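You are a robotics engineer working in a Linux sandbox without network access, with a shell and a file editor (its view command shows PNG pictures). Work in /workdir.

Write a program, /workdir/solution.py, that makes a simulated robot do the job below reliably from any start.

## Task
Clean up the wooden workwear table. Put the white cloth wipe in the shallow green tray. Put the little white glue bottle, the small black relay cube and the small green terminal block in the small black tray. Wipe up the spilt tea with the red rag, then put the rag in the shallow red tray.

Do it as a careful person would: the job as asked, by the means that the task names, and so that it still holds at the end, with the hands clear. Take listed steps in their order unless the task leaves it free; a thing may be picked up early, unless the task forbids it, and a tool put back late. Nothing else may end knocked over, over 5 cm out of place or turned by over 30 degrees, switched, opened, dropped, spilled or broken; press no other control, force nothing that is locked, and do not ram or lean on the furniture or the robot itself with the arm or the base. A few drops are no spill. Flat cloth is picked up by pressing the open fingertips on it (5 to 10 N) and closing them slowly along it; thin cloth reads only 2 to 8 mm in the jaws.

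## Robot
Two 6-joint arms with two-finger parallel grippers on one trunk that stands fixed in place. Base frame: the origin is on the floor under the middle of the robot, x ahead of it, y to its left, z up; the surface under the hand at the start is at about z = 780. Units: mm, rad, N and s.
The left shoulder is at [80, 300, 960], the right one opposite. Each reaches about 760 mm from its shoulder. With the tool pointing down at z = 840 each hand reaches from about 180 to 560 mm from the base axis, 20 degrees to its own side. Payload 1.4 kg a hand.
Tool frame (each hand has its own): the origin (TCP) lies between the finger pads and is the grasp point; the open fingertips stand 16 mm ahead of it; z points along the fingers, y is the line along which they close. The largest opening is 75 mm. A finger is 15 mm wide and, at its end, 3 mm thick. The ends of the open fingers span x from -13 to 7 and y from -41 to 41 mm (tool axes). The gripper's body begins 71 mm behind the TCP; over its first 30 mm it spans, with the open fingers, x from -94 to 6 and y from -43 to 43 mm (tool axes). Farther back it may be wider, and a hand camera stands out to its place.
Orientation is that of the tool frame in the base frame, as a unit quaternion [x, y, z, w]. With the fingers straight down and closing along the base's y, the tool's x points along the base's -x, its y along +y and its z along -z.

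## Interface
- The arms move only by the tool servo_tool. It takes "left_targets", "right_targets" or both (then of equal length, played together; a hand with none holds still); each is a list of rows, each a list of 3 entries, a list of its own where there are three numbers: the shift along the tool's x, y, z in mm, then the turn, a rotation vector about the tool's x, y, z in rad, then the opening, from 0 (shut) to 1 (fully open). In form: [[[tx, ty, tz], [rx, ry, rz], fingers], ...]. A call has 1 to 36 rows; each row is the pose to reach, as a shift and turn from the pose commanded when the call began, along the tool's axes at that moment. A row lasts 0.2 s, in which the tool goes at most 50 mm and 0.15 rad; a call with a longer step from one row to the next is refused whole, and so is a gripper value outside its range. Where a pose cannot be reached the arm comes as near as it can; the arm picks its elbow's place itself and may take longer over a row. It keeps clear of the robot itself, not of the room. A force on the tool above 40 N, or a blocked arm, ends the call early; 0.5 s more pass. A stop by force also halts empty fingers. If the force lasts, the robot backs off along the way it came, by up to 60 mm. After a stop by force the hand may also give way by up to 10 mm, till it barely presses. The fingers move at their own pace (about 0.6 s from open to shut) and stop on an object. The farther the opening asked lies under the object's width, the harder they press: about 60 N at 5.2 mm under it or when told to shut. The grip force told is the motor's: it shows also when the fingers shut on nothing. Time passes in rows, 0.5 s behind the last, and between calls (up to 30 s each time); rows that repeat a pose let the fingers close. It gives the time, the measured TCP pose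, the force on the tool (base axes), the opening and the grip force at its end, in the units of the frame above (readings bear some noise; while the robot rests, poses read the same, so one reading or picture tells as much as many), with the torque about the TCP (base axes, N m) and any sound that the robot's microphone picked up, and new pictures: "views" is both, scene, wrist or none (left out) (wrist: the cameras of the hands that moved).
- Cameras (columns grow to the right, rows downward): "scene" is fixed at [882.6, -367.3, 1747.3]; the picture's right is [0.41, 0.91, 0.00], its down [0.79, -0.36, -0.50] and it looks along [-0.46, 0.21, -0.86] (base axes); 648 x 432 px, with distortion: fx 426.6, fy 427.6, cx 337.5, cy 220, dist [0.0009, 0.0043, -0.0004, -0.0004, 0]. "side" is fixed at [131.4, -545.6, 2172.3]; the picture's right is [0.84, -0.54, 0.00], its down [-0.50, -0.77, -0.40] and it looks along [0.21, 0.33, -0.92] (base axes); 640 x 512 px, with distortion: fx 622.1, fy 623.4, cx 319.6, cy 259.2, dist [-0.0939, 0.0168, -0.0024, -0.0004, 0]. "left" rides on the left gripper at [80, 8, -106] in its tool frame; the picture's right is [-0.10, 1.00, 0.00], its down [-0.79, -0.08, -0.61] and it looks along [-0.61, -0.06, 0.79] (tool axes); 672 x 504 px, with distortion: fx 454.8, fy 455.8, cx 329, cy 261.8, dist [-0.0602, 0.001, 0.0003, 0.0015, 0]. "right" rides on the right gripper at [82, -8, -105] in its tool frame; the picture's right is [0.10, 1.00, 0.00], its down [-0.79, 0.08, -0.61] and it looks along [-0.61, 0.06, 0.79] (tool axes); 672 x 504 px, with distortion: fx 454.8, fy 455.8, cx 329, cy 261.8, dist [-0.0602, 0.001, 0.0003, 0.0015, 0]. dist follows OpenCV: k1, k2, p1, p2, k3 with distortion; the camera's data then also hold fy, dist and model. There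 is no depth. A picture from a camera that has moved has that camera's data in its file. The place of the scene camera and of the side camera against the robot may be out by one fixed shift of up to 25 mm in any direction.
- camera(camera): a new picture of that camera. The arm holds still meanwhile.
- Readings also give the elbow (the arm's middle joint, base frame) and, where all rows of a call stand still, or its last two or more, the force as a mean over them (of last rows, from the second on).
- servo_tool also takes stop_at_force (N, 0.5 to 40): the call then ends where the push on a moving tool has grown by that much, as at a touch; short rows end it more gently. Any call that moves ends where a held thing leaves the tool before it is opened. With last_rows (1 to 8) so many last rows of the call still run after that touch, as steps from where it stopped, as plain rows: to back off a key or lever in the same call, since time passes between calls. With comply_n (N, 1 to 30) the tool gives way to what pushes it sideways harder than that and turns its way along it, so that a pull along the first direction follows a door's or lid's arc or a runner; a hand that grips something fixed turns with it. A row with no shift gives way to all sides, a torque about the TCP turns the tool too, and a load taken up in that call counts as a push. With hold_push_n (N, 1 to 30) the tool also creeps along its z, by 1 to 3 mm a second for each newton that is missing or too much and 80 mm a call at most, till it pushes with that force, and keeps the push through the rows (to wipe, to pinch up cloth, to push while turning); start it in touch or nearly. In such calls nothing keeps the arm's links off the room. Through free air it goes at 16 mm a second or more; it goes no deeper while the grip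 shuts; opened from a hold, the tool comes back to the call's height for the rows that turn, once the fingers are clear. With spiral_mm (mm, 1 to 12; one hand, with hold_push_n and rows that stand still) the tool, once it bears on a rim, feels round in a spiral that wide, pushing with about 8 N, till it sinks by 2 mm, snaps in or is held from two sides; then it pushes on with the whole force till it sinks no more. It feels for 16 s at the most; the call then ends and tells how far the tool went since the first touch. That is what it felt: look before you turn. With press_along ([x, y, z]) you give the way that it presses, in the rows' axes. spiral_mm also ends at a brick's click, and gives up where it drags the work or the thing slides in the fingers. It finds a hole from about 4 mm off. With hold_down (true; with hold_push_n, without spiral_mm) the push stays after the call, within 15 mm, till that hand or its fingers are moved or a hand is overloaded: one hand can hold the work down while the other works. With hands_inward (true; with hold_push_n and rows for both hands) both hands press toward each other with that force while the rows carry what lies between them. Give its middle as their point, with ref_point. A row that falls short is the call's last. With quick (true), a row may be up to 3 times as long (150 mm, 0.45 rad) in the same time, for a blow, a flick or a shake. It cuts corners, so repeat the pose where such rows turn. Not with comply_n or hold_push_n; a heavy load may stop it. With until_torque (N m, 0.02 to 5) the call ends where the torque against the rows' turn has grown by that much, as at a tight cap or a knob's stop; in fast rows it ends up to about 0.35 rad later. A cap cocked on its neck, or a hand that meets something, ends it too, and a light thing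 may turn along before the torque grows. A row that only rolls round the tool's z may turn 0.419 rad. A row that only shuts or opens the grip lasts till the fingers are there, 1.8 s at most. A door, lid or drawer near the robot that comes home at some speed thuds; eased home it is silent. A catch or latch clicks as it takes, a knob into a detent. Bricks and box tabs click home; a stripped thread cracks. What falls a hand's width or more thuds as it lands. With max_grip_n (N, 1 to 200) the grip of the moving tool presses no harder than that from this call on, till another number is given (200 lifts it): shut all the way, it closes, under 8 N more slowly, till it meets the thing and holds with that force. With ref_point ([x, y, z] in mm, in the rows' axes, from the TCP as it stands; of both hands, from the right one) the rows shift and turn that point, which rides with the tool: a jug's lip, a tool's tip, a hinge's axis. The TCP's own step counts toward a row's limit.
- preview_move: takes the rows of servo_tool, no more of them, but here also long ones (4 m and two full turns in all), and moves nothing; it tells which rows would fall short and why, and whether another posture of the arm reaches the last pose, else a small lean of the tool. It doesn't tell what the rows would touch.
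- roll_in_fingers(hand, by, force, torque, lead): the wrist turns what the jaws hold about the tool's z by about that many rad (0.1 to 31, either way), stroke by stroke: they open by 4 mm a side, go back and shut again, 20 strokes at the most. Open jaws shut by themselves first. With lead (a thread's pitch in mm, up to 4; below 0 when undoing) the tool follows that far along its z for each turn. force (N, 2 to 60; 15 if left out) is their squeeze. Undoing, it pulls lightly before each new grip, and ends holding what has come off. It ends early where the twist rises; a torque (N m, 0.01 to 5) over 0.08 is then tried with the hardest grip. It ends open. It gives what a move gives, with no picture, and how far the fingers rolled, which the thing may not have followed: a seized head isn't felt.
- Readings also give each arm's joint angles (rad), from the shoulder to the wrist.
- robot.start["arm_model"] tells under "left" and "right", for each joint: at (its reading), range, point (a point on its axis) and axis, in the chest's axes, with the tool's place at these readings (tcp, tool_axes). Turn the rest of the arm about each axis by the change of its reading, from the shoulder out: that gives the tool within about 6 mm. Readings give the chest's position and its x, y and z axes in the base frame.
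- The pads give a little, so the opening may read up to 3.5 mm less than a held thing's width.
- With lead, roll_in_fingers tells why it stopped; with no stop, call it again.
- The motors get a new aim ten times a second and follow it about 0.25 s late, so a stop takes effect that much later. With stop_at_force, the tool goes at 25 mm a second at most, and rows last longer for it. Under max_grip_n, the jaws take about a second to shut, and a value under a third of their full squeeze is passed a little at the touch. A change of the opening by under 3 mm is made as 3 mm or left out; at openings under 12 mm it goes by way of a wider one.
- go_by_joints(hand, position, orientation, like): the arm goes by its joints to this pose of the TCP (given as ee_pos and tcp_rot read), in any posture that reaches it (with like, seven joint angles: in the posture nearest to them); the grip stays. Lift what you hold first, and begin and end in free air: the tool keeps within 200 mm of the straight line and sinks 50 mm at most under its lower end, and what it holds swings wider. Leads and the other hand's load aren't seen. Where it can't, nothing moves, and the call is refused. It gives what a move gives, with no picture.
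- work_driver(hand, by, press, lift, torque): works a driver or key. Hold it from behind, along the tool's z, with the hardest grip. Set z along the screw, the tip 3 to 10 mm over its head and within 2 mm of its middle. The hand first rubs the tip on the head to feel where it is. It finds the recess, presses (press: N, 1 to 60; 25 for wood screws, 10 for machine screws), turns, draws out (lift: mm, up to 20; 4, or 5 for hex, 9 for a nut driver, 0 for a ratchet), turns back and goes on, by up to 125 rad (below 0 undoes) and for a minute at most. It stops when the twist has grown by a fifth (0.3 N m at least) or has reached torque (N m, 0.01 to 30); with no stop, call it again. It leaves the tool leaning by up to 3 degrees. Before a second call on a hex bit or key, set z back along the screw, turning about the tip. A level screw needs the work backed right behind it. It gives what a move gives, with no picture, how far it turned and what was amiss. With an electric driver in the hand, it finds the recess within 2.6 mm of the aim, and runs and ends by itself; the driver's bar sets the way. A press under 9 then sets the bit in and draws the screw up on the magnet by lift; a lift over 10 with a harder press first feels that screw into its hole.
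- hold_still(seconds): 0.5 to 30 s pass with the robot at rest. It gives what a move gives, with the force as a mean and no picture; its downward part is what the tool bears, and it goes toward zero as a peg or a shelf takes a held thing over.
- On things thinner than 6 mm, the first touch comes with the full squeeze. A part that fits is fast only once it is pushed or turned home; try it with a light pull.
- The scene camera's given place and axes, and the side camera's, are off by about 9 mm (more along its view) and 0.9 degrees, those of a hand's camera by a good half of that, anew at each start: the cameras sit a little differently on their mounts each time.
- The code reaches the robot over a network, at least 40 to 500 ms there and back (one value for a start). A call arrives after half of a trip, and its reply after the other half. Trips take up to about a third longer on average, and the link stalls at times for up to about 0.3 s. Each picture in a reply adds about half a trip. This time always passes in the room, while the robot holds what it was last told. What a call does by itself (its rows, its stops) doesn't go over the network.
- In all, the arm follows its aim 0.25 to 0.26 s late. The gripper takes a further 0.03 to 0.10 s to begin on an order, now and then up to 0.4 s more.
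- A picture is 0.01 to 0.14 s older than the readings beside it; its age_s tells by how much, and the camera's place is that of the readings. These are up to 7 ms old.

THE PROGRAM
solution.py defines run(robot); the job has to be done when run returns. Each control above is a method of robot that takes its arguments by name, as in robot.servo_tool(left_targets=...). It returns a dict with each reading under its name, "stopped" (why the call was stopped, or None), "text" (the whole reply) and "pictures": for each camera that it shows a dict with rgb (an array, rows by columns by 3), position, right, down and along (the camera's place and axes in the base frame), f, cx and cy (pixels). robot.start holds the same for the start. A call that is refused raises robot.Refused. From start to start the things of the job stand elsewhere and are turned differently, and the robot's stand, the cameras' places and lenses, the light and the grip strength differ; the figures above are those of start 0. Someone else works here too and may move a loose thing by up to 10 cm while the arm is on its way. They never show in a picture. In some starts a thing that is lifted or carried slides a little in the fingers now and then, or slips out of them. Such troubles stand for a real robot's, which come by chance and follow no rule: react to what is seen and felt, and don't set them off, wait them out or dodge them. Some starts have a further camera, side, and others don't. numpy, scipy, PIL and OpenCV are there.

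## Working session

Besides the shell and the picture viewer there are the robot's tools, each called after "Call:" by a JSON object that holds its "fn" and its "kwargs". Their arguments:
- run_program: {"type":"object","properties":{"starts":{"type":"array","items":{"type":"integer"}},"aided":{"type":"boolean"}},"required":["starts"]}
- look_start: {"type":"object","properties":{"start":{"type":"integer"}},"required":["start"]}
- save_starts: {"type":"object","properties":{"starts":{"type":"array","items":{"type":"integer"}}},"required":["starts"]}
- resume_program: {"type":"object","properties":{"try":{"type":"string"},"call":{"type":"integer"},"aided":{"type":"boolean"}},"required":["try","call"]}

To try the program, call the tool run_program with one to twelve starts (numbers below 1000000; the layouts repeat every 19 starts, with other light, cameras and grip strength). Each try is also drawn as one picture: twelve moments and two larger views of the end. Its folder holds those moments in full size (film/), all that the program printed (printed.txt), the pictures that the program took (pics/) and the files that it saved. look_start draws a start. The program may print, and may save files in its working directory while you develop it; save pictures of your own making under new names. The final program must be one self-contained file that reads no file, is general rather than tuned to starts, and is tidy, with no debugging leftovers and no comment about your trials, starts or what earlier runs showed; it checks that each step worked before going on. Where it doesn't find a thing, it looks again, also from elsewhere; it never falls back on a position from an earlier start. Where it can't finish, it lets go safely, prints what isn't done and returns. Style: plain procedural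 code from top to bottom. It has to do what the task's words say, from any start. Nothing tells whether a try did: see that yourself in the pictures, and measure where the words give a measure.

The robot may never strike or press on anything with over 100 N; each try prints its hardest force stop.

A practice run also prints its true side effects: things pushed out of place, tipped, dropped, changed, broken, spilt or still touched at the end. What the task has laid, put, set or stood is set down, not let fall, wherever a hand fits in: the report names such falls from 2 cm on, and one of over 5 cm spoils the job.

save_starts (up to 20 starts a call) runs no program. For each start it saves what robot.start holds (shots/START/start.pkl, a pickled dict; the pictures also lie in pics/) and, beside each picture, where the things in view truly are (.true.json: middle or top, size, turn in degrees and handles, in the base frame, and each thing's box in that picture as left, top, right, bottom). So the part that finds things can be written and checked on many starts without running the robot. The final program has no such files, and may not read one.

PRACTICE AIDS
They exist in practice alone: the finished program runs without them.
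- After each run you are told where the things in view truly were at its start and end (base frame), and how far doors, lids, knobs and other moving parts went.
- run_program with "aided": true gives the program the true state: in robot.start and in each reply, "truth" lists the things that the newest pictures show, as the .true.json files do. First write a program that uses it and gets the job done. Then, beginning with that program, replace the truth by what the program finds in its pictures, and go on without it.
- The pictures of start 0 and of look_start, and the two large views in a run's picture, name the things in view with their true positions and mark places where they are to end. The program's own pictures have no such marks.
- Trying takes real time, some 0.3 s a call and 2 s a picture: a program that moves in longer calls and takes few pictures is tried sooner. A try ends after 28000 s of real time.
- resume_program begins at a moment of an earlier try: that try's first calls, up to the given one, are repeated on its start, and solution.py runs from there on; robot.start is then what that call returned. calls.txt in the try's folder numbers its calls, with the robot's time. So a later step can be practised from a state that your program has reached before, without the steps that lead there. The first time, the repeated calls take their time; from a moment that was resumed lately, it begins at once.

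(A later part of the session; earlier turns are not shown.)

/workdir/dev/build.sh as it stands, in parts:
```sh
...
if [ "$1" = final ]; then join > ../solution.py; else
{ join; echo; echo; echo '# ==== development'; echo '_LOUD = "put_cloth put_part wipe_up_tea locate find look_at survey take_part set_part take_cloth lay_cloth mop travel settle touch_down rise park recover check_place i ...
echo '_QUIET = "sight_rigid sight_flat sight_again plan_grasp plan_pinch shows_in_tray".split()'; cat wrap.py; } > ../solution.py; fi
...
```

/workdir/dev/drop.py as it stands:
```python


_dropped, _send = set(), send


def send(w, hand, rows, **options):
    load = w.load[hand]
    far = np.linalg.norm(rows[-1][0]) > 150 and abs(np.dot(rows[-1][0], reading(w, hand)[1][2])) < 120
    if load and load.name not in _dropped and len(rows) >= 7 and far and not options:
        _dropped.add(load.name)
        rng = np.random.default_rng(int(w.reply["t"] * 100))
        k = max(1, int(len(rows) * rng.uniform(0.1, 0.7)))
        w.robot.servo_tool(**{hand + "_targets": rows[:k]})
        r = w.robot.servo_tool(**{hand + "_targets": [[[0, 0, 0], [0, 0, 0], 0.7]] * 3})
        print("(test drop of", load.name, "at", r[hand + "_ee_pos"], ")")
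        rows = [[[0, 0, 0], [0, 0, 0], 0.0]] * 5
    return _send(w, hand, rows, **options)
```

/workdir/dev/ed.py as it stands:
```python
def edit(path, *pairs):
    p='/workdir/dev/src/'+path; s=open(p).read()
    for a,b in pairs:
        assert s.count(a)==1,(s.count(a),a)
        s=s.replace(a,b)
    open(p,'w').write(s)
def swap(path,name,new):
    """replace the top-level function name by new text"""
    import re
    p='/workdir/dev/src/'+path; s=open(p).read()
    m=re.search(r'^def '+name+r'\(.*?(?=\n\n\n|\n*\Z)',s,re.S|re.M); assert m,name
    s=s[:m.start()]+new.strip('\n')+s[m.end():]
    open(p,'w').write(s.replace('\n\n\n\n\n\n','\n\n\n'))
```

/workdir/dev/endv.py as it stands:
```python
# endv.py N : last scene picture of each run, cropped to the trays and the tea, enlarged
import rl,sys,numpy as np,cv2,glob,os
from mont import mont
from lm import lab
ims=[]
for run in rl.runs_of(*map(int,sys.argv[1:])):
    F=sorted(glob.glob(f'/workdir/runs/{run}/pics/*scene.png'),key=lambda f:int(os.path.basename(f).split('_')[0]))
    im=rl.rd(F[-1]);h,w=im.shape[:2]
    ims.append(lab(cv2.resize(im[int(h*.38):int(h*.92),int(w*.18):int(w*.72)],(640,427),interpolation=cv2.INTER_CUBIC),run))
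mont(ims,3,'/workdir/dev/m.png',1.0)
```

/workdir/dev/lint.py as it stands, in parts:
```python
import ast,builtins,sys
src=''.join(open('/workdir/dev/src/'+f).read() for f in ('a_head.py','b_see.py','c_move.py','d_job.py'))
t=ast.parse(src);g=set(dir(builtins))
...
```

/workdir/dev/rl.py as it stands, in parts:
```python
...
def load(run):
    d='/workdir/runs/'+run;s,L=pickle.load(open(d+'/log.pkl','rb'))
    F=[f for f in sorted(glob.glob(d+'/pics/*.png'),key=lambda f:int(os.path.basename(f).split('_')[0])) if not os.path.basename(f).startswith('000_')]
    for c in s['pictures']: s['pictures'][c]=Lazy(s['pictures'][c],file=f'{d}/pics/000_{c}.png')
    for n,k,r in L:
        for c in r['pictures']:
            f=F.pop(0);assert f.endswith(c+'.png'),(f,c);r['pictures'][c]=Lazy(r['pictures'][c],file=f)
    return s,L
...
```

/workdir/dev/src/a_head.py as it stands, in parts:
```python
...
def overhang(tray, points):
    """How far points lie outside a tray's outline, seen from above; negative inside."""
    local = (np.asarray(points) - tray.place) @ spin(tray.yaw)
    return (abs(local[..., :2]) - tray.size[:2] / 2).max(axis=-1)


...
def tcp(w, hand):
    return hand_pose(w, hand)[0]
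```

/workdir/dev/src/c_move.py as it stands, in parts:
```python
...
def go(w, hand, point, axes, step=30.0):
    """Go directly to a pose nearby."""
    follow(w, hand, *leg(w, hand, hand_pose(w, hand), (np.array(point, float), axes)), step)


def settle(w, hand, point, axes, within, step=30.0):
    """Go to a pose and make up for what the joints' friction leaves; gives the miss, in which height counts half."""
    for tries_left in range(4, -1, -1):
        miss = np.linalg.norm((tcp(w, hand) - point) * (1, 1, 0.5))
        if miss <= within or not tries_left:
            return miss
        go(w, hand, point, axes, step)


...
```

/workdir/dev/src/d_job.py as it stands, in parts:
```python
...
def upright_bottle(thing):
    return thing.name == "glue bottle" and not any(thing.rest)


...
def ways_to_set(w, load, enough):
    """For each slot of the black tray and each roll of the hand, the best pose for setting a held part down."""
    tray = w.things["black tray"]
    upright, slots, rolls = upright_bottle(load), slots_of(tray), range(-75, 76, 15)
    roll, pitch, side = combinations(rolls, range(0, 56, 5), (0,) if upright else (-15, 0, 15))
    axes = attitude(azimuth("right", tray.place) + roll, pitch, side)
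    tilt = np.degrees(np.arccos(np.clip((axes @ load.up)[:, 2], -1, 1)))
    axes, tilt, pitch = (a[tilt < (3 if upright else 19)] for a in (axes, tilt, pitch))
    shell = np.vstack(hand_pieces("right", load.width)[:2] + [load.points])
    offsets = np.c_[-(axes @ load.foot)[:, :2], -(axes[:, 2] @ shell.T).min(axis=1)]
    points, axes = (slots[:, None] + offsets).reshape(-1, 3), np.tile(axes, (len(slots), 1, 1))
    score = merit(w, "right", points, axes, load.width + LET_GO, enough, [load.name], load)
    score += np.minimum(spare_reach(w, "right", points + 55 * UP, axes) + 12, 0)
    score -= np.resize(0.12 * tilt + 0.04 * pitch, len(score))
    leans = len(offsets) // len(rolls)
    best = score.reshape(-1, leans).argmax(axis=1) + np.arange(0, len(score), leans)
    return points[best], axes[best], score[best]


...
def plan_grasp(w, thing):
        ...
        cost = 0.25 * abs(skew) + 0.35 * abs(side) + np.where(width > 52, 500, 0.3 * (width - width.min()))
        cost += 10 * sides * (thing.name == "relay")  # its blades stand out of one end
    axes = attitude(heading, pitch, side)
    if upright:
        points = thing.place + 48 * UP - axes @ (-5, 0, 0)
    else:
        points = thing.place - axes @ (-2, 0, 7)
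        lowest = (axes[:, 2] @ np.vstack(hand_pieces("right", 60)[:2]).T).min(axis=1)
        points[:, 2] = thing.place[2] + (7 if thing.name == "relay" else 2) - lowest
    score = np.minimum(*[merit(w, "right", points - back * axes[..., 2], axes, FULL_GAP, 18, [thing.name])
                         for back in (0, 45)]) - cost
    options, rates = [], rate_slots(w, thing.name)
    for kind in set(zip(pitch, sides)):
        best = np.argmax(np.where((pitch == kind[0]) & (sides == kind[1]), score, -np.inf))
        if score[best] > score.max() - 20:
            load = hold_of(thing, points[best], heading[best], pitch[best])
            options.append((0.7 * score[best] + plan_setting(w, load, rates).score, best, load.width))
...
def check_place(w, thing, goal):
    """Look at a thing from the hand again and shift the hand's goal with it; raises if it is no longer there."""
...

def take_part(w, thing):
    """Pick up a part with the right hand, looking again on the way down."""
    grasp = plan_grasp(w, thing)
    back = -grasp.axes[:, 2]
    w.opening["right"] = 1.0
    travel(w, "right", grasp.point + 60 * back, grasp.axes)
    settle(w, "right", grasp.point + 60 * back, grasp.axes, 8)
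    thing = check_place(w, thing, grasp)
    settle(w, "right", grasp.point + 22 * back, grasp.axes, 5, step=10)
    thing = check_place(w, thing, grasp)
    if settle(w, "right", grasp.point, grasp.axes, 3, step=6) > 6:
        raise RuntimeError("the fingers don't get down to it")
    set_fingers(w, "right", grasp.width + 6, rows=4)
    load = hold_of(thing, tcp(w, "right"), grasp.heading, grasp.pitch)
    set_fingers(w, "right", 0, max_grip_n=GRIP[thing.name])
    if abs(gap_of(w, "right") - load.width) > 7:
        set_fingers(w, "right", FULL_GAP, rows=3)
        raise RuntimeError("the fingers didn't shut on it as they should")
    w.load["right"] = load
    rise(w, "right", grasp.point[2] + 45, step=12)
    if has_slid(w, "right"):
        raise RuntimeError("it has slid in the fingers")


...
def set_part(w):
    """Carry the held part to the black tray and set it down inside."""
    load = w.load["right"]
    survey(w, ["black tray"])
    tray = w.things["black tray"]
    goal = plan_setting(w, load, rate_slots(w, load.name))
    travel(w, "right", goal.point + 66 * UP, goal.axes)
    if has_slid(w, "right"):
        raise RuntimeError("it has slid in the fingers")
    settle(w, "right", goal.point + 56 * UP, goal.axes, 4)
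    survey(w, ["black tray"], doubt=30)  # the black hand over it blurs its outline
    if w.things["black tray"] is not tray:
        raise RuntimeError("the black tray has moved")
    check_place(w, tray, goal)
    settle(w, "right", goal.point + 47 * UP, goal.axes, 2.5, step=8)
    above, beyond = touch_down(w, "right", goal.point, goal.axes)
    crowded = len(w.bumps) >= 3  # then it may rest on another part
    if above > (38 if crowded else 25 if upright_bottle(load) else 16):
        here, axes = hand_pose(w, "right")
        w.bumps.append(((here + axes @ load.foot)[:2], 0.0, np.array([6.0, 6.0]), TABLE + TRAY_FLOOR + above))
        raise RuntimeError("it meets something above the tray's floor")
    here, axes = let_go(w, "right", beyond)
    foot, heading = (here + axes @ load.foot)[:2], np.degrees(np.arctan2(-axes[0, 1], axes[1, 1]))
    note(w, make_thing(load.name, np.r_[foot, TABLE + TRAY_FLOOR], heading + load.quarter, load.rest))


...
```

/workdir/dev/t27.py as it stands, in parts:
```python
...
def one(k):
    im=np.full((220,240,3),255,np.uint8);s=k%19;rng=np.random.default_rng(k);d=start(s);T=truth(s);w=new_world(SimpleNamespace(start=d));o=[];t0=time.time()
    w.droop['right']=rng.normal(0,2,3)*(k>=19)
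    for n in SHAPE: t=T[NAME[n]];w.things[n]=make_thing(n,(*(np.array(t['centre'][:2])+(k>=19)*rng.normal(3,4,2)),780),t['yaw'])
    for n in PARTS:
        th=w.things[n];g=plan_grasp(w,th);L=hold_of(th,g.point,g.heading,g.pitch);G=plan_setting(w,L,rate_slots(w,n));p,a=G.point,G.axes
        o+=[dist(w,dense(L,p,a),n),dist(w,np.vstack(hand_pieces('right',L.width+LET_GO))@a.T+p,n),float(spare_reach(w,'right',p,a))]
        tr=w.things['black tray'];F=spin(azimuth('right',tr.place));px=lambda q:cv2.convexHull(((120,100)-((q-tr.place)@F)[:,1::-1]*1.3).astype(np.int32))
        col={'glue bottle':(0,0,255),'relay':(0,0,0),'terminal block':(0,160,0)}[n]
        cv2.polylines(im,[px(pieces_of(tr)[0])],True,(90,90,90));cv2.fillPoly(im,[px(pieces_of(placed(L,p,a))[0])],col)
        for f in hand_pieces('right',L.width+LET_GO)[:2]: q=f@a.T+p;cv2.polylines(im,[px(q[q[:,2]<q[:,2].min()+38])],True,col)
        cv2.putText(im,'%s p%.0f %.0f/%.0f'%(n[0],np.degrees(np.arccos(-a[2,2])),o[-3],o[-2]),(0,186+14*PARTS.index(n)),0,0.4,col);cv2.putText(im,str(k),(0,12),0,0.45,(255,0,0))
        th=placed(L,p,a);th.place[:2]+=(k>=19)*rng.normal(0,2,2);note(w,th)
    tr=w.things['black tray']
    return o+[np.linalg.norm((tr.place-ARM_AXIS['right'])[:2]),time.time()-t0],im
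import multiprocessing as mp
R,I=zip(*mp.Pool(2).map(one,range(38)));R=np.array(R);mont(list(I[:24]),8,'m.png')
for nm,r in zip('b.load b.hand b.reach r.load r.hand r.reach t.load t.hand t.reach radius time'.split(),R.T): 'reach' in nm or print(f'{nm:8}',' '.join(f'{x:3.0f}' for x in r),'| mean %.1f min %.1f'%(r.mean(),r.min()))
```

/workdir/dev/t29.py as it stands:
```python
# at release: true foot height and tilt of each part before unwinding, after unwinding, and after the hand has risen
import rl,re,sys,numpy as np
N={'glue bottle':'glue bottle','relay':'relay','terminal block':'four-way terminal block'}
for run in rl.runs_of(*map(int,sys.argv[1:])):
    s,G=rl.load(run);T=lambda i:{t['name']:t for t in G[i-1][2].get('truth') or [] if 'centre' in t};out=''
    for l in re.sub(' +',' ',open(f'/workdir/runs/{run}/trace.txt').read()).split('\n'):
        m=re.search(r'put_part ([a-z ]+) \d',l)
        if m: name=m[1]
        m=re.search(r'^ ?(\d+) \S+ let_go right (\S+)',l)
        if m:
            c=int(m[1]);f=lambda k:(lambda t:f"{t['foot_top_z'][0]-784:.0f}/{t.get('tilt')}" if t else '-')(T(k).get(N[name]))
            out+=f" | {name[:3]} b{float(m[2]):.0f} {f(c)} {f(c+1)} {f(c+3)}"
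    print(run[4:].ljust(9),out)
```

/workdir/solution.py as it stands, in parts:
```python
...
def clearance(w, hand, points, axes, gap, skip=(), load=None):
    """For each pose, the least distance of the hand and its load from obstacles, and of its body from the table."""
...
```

```bash
cd /workdir/dev; cp -r src src_v5; python3 - <<'E'
from ed import *
edit('d_job.py',
('''    score -= np.resize(0.12 * tilt + 0.04 * pitch, len(score))
''','''    score -= 2 * np.maximum(overhang(tray, points[:, None] + load.points @ axes.swapaxes(1, 2)).max(axis=1) + 2, 0)
    score -= np.resize(0.12 * tilt + 0.04 * pitch, len(score))
'''),
('(7 if thing.name == "relay" else 2) - lowest','(2 if thing.name == "terminal block" else 7) - lowest'),
('''    thing = check_place(w, thing, grasp)
    if settle(w, "right", grasp.point, grasp.axes, 3, step=6) > 6:
        raise RuntimeError("the fingers don't get down to it")
''','''    if thing.name != "glue bottle" or upright_bottle(thing):  # a lying bottle shows only its end from here
        thing = check_place(w, thing, grasp)
    reach_round(w, grasp)
'''),
('''def take_part(w, thing):''','''def reach_round(w, grasp):
    """Bring the open fingers round a part. If their tips bear on the table, the hand hangs lower than was thought."""
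    for _ in range(4):
        go(w, "right", grasp.point, grasp.axes, step=6)
        miss = tcp(w, "right") - grasp.point
        bears = w.reply["right_ft_force"][2] > 6
        if (miss[2] > 10) if bears else (np.linalg.norm(miss * (1, 1, 0.5)) < 3):
            break
        if bears:
            w.sag["right"] += max(miss[2], 0) + 1.5
    if miss[2] > 10 or np.linalg.norm(miss[:2]) > 7:
        raise RuntimeError("the fingers don't get down to it")


def take_part(w, thing):'''))
edit('c_move.py',('''    """Go to a pose and make up for what the joints' friction leaves; gives the miss, in which height counts half."""
    for tries_left in range(4, -1, -1):
        miss = np.linalg.norm((tcp(w, hand) - point) * (1, 1, 0.5))
        if miss <= within or not tries_left:
            return miss
        go(w, hand, point, axes, step)
''','''    """Go to a pose and make up for what the joints' friction leaves, till the miss is within a bound."""
    for _ in range(4):
        if np.linalg.norm((tcp(w, hand) - point) * (1, 1, 0.5)) > within:
            go(w, hand, point, axes, step)
'''))
E
grep -n "settle(" src/*.py; python3 lint.py; python3 t27.py -; sed -i 's/check_hold/reach_round/' build.sh
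```

```text
src/c_move.py:143:def settle(w, hand, point, axes, within, step=30.0):
src/d_job.py:149:    settle(w, "right", grasp.point + 60 * back, grasp.axes, 8)
src/d_job.py:151:    settle(w, "right", grasp.point + 22 * back, grasp.axes, 5, step=10)
src/d_job.py:192:    settle(w, "right", goal.point + 56 * UP, goal.axes, 4)
src/d_job.py:197:    settle(w, "right", goal.point + 47 * UP, goal.axes, 2.5, step=8)
src/d_job.py:305:    settle(w, hand, point + 50 * UP, axes, 8, step=15)
src/d_job.py:333:    settle(w, hand, point + 40 * UP, axes, 6, step=10)
unused globals {'run'}
b.load    14  14  19  13  13  13  14  20  13  14  14  13  19  13  14  13  13  14  13   8  14  19  13  13  13  14  13  13  14  14  13  13  13  14  20  13  14  13 | mean 14.1 min 7.8
b.hand     8   9   8   9   9  10   7   9  10   9   8   8   9   9   9   8   9   9   9   9   9   8   9   9  10   9   9  10   9   8   8   9   9   8   7   9   9   8 | mean 8.7 min 6.8
r.load     5   7  11   3   8  11   8   9   7   8  10  11  10   7   8   8   3   5   7  13   7  11  14  11  11   8  12  13   6  10   6  10   8   8  11   5  20   7 | mean 8.9 min 3.1
r.hand     4   5   7   5   5   9   2   5   3   5   6   9   8   5   4   5   5   2   5  10   6   7  10   7   9   3   7  10   5   6   8   8   6   5  11   5   8   4 | mean 6.1 min 1.8
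t.load    20  20   1  13  13  12  15  10  18  20  14  11  10  13  16  13  13  14  14  20  20   4   7  12  13  15   9   9  16  12  12   9  13  19   6  13   7  12 | mean 12.9 min 0.9
t.hand    14  14   3  12   9   6   7   7  14  13   9   6   6  10  12   7  10  10  10  14  14   1   5   9   9  11   3   7  10   9   7   4   9  13   4  10   3  10 | mean 8.7 min 0.5
radius   582 605 660 564 610 563 665 572 556 598 605 612 632 589 584 653 589 657 546 582 610 670 567 604 566 659 584 555 599 608 614 633 595 586 659 597 661 553 | mean 603.8 min 545.7
time      15  15   8  17  13  19   8  19  21  15  15  17  10  16  17  13  20  11  23  14  13   8  14  13  16   8  12  19  13  11  12   8  14  14   8  14   7  19 | mean 14.0 min 7.4
```

```bash
cd /workdir/dev; sed -e "s/^    for n in PARTS:/    w.things['glue bottle']=make_thing('glue bottle',w.things['glue bottle'].place,rng.uniform(0,360),(0,90))\n    for n in PARTS:/" -e "s/range(38)/range(16)/" -e "s/cv2.fillPoly(im,\[px(pieces_of(placed(L,p,a))\[0\])\],col)/[cv2.fillPoly(im,[px(q)],col) for q in pieces_of(placed(L,p,a))]/" t27.py > t32.py; python3 t32.py -
```

```text
b.load     9   7   5  10  10  11   1   8  11   9  13   4   9   9  12  10 | mean 8.6 min 1.1
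b.hand     9  10   9   7   8   9   1   9  14   9   9   3  10  18  10   9 | mean 8.9 min 0.5
r.load     7   7  10   8  -3   6  14  10   7   6   8  11  -3   9   8  -3 | mean 6.2 min -3.2
r.hand     4   4   1   7   3   4   9   6   5   5   5   5   2   6   4   2 | mean 4.5 min 1.4
t.load    -3   5  -4   6   2   3  14 -11   9   6   6   8   2  -4  -2  10 | mean 2.9 min -10.7
t.hand    -1   1  -1   3  -1   4   5   3   4   4   2   4  -0  -0  -1   3 | mean 1.6 min -1.4
radius   582 605 660 564 610 563 665 572 556 598 605 612 632 589 584 653 | mean 603.1 min 556.3
time      13  13   8  16  13  19   8  17  19  14  12  13  11  16  16   9 | mean 13.6 min 8.1
```

View /workdir/dev/m.png

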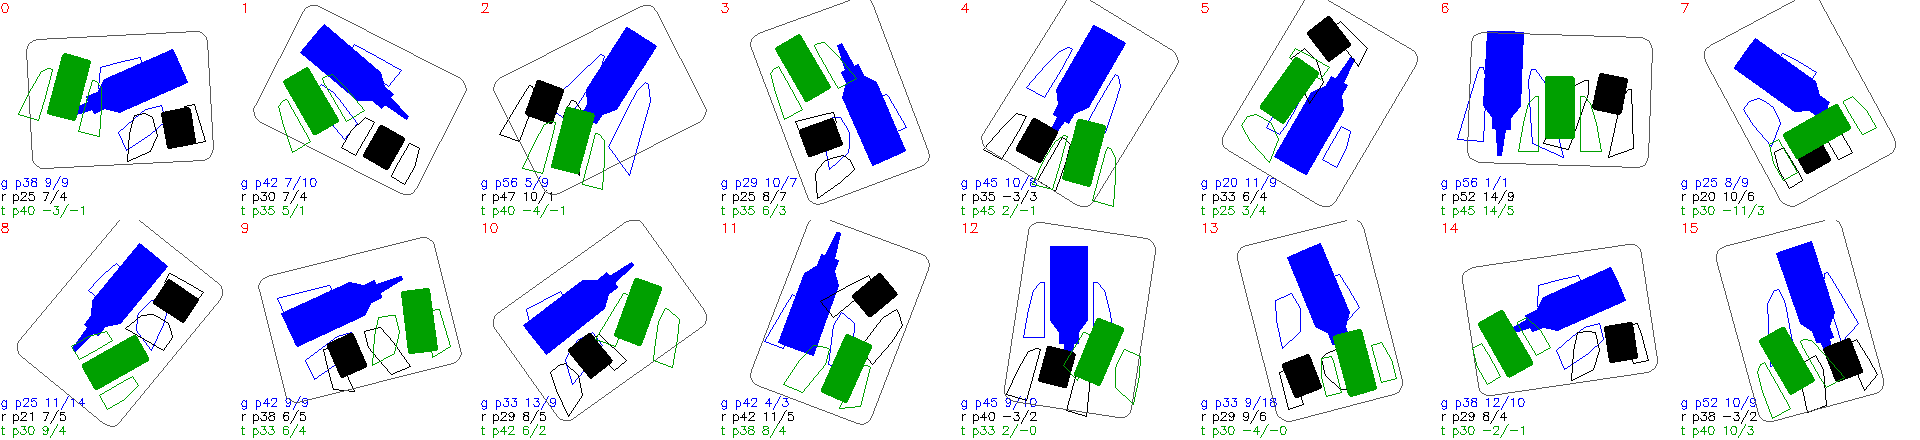

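```bash
cd /workdir/dev; python3 - <<'E'
from ed import *
edit('d_job.py',
('''    crowded = len(w.bumps) >= 3  # then it may rest on another part
''','''    room = clearance(w, "right", goal.point[None], goal.axes[None], load.width, [load.name], load)[0]
    crowded = room < -4 or len(w.bumps) >= 3  # then it may rest on another part
'''))
E
python3 lint.py; ./build.sh; cat drop.py >> ../solution.py; python3 -m py_compile ../solution.py; rm -rf ../__pycache__
```

```text
unused globals {'run'}
1553 ../solution.py
```

Call:
{"fn": "run_program", "kwargs": {"starts": [107,108,110,111], "aided": true}}

```text
start 107: the program ran to its end; ended at 487 s after 284 calls; force stops 0; side effects: none; picture: runs/013_start107/film.png
truly, at the start (base frame, mm): white wipe middle [450.0, -282.0, 781.0], its own corners [[551.0, -331.0, 781.0], [549.0, -331.0, 783.0], [351.0, -326.0, 782.0], [351.0, -329.0, 781.0]], 52% lying open; green pass tray top [465.0, -128.0, 783.0], turned -178.0 degrees; glue bottle middle [357.0, -508.0, 827.0], turned -7.0 degrees; black parts tray middle [662.0, -107.0, 800.0], turned 9.0 degrees; relay middle [546.0, -391.0, 793.0], turned -149.0 degrees; four-way terminal block middle [604.0, -391.0, 789.0], turned -9.0 degrees; shop rag middle [498.0, 292.0, 781.0], its own corners [[637.0, 185.0, 782.0], [607.0, 422.0, 784.0], [368.0, 395.0, 782.0], [396.0, 158.0, 781.0]], 100% lying open; red reject tray middle [431.0, 48.0, 791.0], turned -171.0 degrees; green pass tray middle [465.0, -128.0, 791.0], turned -178.0 degrees
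truly, at the end (base frame, mm): white wipe middle [483.0, -111.0, 799.0], its own corners [[474.0, -130.0, 785.0], [479.0, -132.0, 785.0], [417.0, -117.0, 788.0], [440.0, -125.0, 788.0]], 23% lying open; green pass tray top [465.0, -128.0, 783.0], turned -178.0 degrees; glue bottle middle [713.0, -107.0, 831.0], turned 65.0 degrees; black parts tray middle [664.0, -106.0, 800.0], turned 9.0 degrees; relay middle [633.0, -120.0, 795.0], turned -164.0 degrees; four-way terminal block middle [681.0, -88.0, 793.0], turned 52.0 degrees; shop rag middle [430.0, 52.0, 807.0], its own corners [[441.0, 55.0, 790.0], [508.0, 87.0, 788.0], [352.0, 73.0, 788.0], [401.0, 54.0, 786.0]], 19% lying open; red reject tray middle [431.0, 48.0, 791.0], turned -171.0 degrees; green pass tray middle [465.0, -128.0, 791.0], turned -178.0 degrees
(test drop of wipe at [465.7, -214.5, 1016.4] )
wipe: it slipped out of the fingers
wipe: it slipped out of the fingers
(test drop of glue bottle at [399.9, -495.4, 891.1] )
glue bottle: it slipped out of the fingers
(test drop of relay at [602.9, -245.3, 886.9] )
relay: it slipped out of the fingers
relay: it doesn't show in the black tray
(test drop of terminal block at [655.5, -265.6, 938.1] )
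terminal block: it slipped out of the fingers
(test drop of rag at [544.8, 244.9, 1003.8] )
tea: it slipped out of the fingers
All done.
calls 284 t 487 cpu 39

start 108: the program ran to its end; ended at 661 s after 319 calls; force stops 0; side effects: none; picture: runs/013_start108/film.png
truly, at the start (base frame, mm): white wipe middle [350.0, -232.0, 781.0], its own corners [[451.0, -281.0, 781.0], [449.0, -281.0, 783.0], [251.0, -276.0, 782.0], [251.0, -279.0, 781.0]], 52% lying open; green pass tray top [448.0, -66.0, 783.0], turned -86.0 degrees; glue bottle middle [310.0, -322.0, 827.0], turned 163.0 degrees; black parts tray middle [635.0, -171.0, 800.0], turned -153.0 degrees; relay middle [403.0, -451.0, 793.0], turned 158.0 degrees; four-way terminal block middle [507.0, -373.0, 789.0], turned -2.0 degrees; shop rag middle [398.0, 342.0, 781.0], its own corners [[537.0, 235.0, 782.0], [507.0, 472.0, 784.0], [268.0, 445.0, 782.0], [296.0, 208.0, 781.0]], 100% lying open; red reject tray middle [327.0, 125.0, 791.0], turned -177.0 degrees; green pass tray middle [448.0, -66.0, 791.0], turned -86.0 degrees
truly, at the end (base frame, mm): white wipe middle [444.0, -43.0, 794.0], its own corners [[502.0, -14.0, 785.0], [504.0, 11.0, 790.0], [473.0, -52.0, 785.0], [478.0, -43.0, 786.0]], 29% lying open; green pass tray top [448.0, -66.0, 783.0], turned -86.0 degrees; glue bottle middle [686.0, -162.0, 831.0], turned -164.0 degrees; black parts tray middle [638.0, -172.0, 800.0], turned -153.0 degrees; relay middle [658.0, -155.0, 798.0], turned 9.0 degrees; four-way terminal block middle [625.0, -187.0, 793.0], turned -1.0 degrees; shop rag middle [320.0, 119.0, 800.0], its own corners [[328.0, 120.0, 785.0], [353.0, 105.0, 791.0], [283.0, 109.0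, 790.0], [299.0, 152.0, 785.0]], 19% lying open; red reject tray middle [327.0, 125.0, 791.0], turned -177.0 degrees
(test drop of wipe at [402.7, -165.2, 1011.4] )
wipe: it slipped out of the fingers
(test drop of glue bottle at [409.9, -306.0, 894.1] )
glue bottle: it slipped out of the fingers
(test drop of relay at [468.3, -405.8, 914.3] )
relay: it slipped out of the fingers
relay: it doesn't show in the black tray
(test drop of terminal block at [572.3, -285.1, 874.7] )
terminal block: it slipped out of the fingers
(test drop of rag at [500.6, 308.4, 997.0] )
tea: it slipped out of the fingers
All done.
calls 319 t 661 cpu 55

start 110: the program ran to its end; ended at 486 s after 280 calls; force stops 0; side effects: none; picture: runs/013_start110/film.png
truly, at the start (base frame, mm): white wipe middle [400.0, -282.0, 781.0], its own corners [[501.0, -331.0, 781.0], [499.0, -331.0, 783.0], [301.0, -326.0, 782.0], [301.0, -329.0, 781.0]], 52% lying open; green pass tray top [361.0, -102.0, 783.0], turned -2.0 degrees; glue bottle middle [341.0, -400.0, 827.0], turned 159.0 degrees; black parts tray middle [711.0, -246.0, 800.0], turned -160.0 degrees; relay middle [480.0, -400.0, 793.0], turned -70.0 degrees; four-way terminal block middle [577.0, -238.0, 789.0], turned 15.0 degrees; shop rag middle [448.0, 291.0, 781.0], its own corners [[587.0, 184.0, 782.0], [558.0, 421.0, 784.0], [318.0, 395.0, 782.0], [346.0, 157.0, 781.0]], 100% lying open; red reject tray middle [364.0, 67.0, 791.0], turned -172.0 degrees; green pass tray middle [361.0, -102.0, 791.0], turned -2.0 degrees
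truly, at the end (base frame, mm): white wipe middle [359.0, -89.0, 797.0], its own corners [[307.0, -118.0, 785.0], [298.0, -108.0, 791.0], [314.0, -97.0, 785.0], [314.0, -101.0, 785.0]], 17% lying open; green pass tray top [361.0, -102.0, 783.0], turned -2.0 degrees; glue bottle middle [741.0, -225.0, 831.0], turned -160.0 degrees; black parts tray middle [711.0, -246.0, 800.0], turned -160.0 degrees; relay middle [717.0, -262.0, 795.0], turned 8.0 degrees; four-way terminal block middle [686.0, -234.0, 793.0], turned 29.0 degrees; shop rag middle [359.0, 61.0, 802.0], its own corners [[443.0, 66.0, 791.0], [376.0, 72.0, 785.0], [337.0, 56.0, 785.0], [307.0, 46.0, 785.0]], 22% lying open; red reject tray middle [364.0, 67.0, 791.0], turned -172.0 degrees; green pass tray middle [361.0, -102.0, 791.0], turned -2.0 degrees
(test drop of wipe at [401.0, -228.7, 1015.1] )
wipe: it slipped out of the fingers
(test drop of glue bottle at [522.9, -368.0, 899.4] )
glue bottle: it slipped out of the fingers
(test drop of relay at [605.5, -318.4, 937.4] )
relay: it slipped out of the fingers
relay: it doesn't show in the black tray
(test drop of rag at [500.2, 255.9, 1003.1] )
tea: it slipped out of the fingers
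Not done: relay
calls 280 t 486 cpu 36

start 111: the program ran to its end; ended at 488 s after 265 calls; force stops 0; side effects: glue bottle on the floor; picture: runs/013_start111/film.png
truly, at the start (base frame, mm): white wipe middle [400.0, -282.0, 781.0], its own corners [[501.0, -331.0, 781.0], [499.0, -331.0, 783.0], [301.0, -326.0, 782.0], [301.0, -329.0, 781.0]], 52% lying open; green pass tray top [409.0, -127.0, 783.0], turned -93.0 degrees; glue bottle middle [327.0, -511.0, 827.0], turned 121.0 degrees; black parts tray middle [620.0, -119.0, 800.0], turned 77.0 degrees; relay middle [559.0, -455.0, 793.0], turned -72.0 degrees; four-way terminal block middle [437.0, -377.0, 789.0], turned -109.0 degrees; shop rag middle [448.0, 292.0, 781.0], its own corners [[587.0, 185.0, 782.0], [557.0, 422.0, 784.0], [318.0, 395.0, 782.0], [346.0, 158.0, 781.0]], 100% lying open; red reject tray middle [390.0, 50.0, 791.0], turned -180.0 degrees; green pass tray middle [409.0, -127.0, 791.0], turned -93.0 degrees
truly, at the end (base frame, mm): white wipe middle [408.0, -127.0, 790.0], its own corners [[414.0, -175.0, 785.0], [427.0, -178.0, 785.0], [397.0, -171.0, 785.0], [410.0, -170.0, 785.0]], 27% lying open; green pass tray top [409.0, -127.0, 783.0], turned -93.0 degrees; black parts tray middle [624.0, -118.0, 800.0], turned 77.0 degrees; relay middle [650.0, -86.0, 798.0], turned -155.0 degrees; four-way terminal block middle [621.0, -132.0, 793.0], turned 172.0 degrees; shop rag middle [391.0, 54.0, 806.0], its own corners [[385.0, 13.0, 785.0], [460.0, 106.0, 785.0], [366.0, 99.0, 790.0], [351.0, 44.0, 793.0]], 22% lying open; red reject tray middle [390.0, 50.0, 791.0], turned -180.0 degrees; green pass tray middle [409.0, -127.0, 791.0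], turned -93.0 degrees
(test drop of glue bottle at [360.5, -498.8, 901.8] )
glue bottle: it slipped out of the fingers
(test drop of relay at [601.7, -356.0, 880.8] )
relay: it slipped out of the fingers
(test drop of terminal block at [555.5, -265.7, 875.1] )
terminal block: it slipped out of the fingers
(test drop of rag at [629.3, 168.2, 991.8] )
tea: it slipped out of the fingers
Not done: glue bottle
calls 265 t 487 cpu 48
```

```bash
cd /workdir/dev; sed -n '/^def put_part/,/^# ---/p' src/d_job.py; python3 t29.py 13; python3 endv.py 13; python3 - <<'E'
import cv2
m=cv2.imread('m.png');cv2.imwrite('m.png',cv2.resize(m,None,fx=0.7,fy=0.7,interpolation=cv2.INTER_AREA))
E
```

```text
def put_part(w, name, tried):
    """One try at bringing a part into the black tray; tells whether it is seen to lie there."""
    if not tried:
        w.bumps = []
    if has_slid(w, "right"):
        put_back(w, "right")
    if ("black tray" not in w.things or w.load["right"]) and not find(w, "right", "black tray"):
        return False
    if not w.load["right"]:
        seen = survey(w, [n for n in TRAYS + PARTS if n not in w.done])
        if tried and name not in seen and in_black_tray(w, name):
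            return True
        thing = locate(w, "right", name)
        if not thing:
            return in_black_tray(w, name)
        take_part(w, thing)
    set_part(w)
    if not in_black_tray(w, name):
        raise RuntimeError("it doesn't show in the black tray")
    return True


# ---------------------------------------------------------------- cloth and tea
start107   | glu b13 0/1 0/1 0/0 | rel b39 0/101 1/100 0/90 | ter b20 0/17 0/17 0/0
start108   | glu b14 0/1 0/1 0/0 | rel b10 0/89 0/89 0/90 | ter b10 0/5 0/5 0/0
start110   | glu b14 0/4 0/3 0/0 | rel b24 0/77 0/77 0/90 | ter b10 0/12 0/12 0/0
start111   | rel b36 0/93 0/90 0/90 | ter b36 0/7 3/5 0/0
```

View /workdir/dev/m.png

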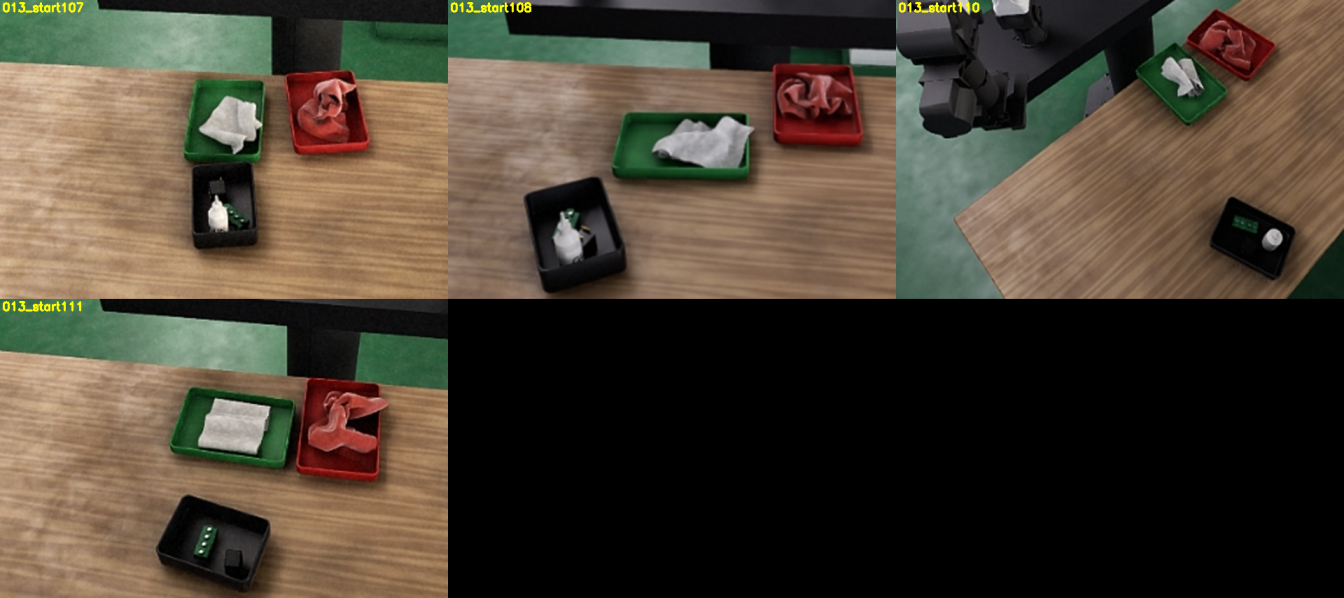

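```bash
cd /workdir/dev; cat build.sh; wc -l src/*; grep -n "def put_part" -A75 src/d_job.py
```

```text
#!/bin/bash
# build.sh [final]
cd /workdir/dev
join() { cat src/a_head.py src/b_see.py src/c_move.py src/d_job.py; }
if [ "$1" = final ]; then join > ../solution.py; else
{ join; echo; echo; echo '# ==== development'; echo '_LOUD = "put_cloth put_part wipe_up_tea locate find look_at survey take_part set_part take_cloth lay_cloth mop travel settle touch_down rise park recover check_place in_black_tray check_cloth calibrate note tea_left cloth_at_tray put_back let_go reach_round".split()'
echo '_QUIET = "sight_rigid sight_flat sight_again plan_grasp plan_pinch shows_in_tray".split()'; cat wrap.py; } > ../solution.py; fi
python3 -m py_compile ../solution.py && wc -l ../solution.py; rm -rf ../__pycache__
  180 src/a_head.py
  422 src/b_see.py
  289 src/c_move.py
  539 src/d_job.py
 1430 total
250:def put_part(w, name, tried):
251-    """One try at bringing a part into the black tray; tells whether it is seen to lie there."""
252-    if not tried:
253-        w.bumps = []
254-    if has_slid(w, "right"):
255-        put_back(w, "right")
256-    if ("black tray" not in w.things or w.load["right"]) and not find(w, "right", "black tray"):
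257-        return False
258-    if not w.load["right"]:
259-        seen = survey(w, [n for n in TRAYS + PARTS if n not in w.done])
260-        if tried and name not in seen and in_black_tray(w, name):
261-            return True
262-        thing = locate(w, "right", name)
263-        if not thing:
264-            return in_black_tray(w, name)
265-        take_part(w, thing)
266-    set_part(w)
267-    if not in_black_tray(w, name):
268-        raise RuntimeError("it doesn't show in the black tray")
269-    return True
270-
271-
272-# ---------------------------------------------------------------- cloth and tea
273-
274-def plan_pinch(w, hand, cloth):
275-    """A pose for pinching a cloth near its middle; the fingers close along a long one, which folds it in two."""
276-    oblong = cloth.size[0] > 1.5 * cloth.size[1]
277-    skew, flip, pitch, along, across = combinations(range(-20, 21, 10) if oblong else range(-90, 90, 15), (-90, 90),
278-                                                    range(-10, 41, 10), (-20, -10, 0, 10, 20), (-10, 0, 10))
279-    heading = cloth.yaw + flip + skew
280-    axes = attitude(heading, pitch)
281-    points = cloth.place + np.c_[along, across, np.full(len(along), 2.0)] @ spin(cloth.yaw).T - axes @ (0, 0, 15)
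282-    score = merit(w, hand, points, axes, PINCH_GAP, 28, [cloth.name])
283-    score -= 0.3 * abs(pitch) + 0.25 * np.hypot(along, across) + 0.2 * abs(skew) * oblong
284-    best = np.argmax(score - 0.02 * abs(wrap(heading - azimuth(hand, cloth.place))))
285-    return points[best], axes[best]
286-
287-
288-def press(w, hand, force):
289-    """The servo's options for keeping a push straight down."""
290-    return {"hold_push_n": force, "press_along": (-UP @ hand_pose(w, hand)[1]).tolist()}
291-
292-
293-def check_cloth(w, hand, cloth):
294-    """Raise if the hand's camera shows bare table well within the patch that a cloth is believed to cover."""
295-    view = look(w, hand)
296-    core = ~grow(~cloth.patch, 18 / CELL) & from_above(view, ~view.hidden, TABLE)
297-    if (core & from_above(view, view.masks["wood"] & ~view.masks[COLOUR[cloth.name]], TABLE)).sum() > 0.12 * core.sum():
298-        raise RuntimeError("it is not where it was seen")
299-
300-
301-def take_cloth(w, hand, cloth):
302-    """Press the open fingertips on a cloth, close them slowly along it and lift it till it hangs."""
303-    point, axes = plan_pinch(w, hand, cloth)
304-    w.opening[hand] = PINCH_GAP / FULL_GAP
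305-    travel(w, hand, point + 100 * UP, axes)
306-    settle(w, hand, point + 50 * UP, axes, 8, step=15)
307-    if "patch" in vars(cloth):
308-        check_cloth(w, hand, cloth)
309-    if touch_down(w, hand, point, axes)[0] > 25:
310-        raise RuntimeError("the fingers don't get down to it")
311-    set_fingers(w, hand, PINCH_GAP, rows=3, **press(w, hand, 7))
312-    for rows in (12, 1, 1):  # the call ends early if the fold loses touch with a pad as it rises
313-        set_fingers(w, hand, 0, rows=rows, max_grip_n=200, **press(w, hand, 7))
314-        if not w.reply["stopped"]:
315-            break
316-    w.load[hand] = SimpleNamespace(name=cloth.name, least_gap=0.5, points=np.zeros((0, 3)),
317-                                   taken_at=(point + 15 * UP, axes))
318-    rise(w, hand, TABLE + 70, step=10)
319-    rise(w, hand, HANGING, step=20)
320-
321-
322-def lay_cloth(w, hand, offset):
323-    """Lower the hanging cloth into its tray, this far from the middle and with its ridge along it, and let go."""
324-    name = w.load[hand].name
325-    survey(w, [HOME[name]])
```

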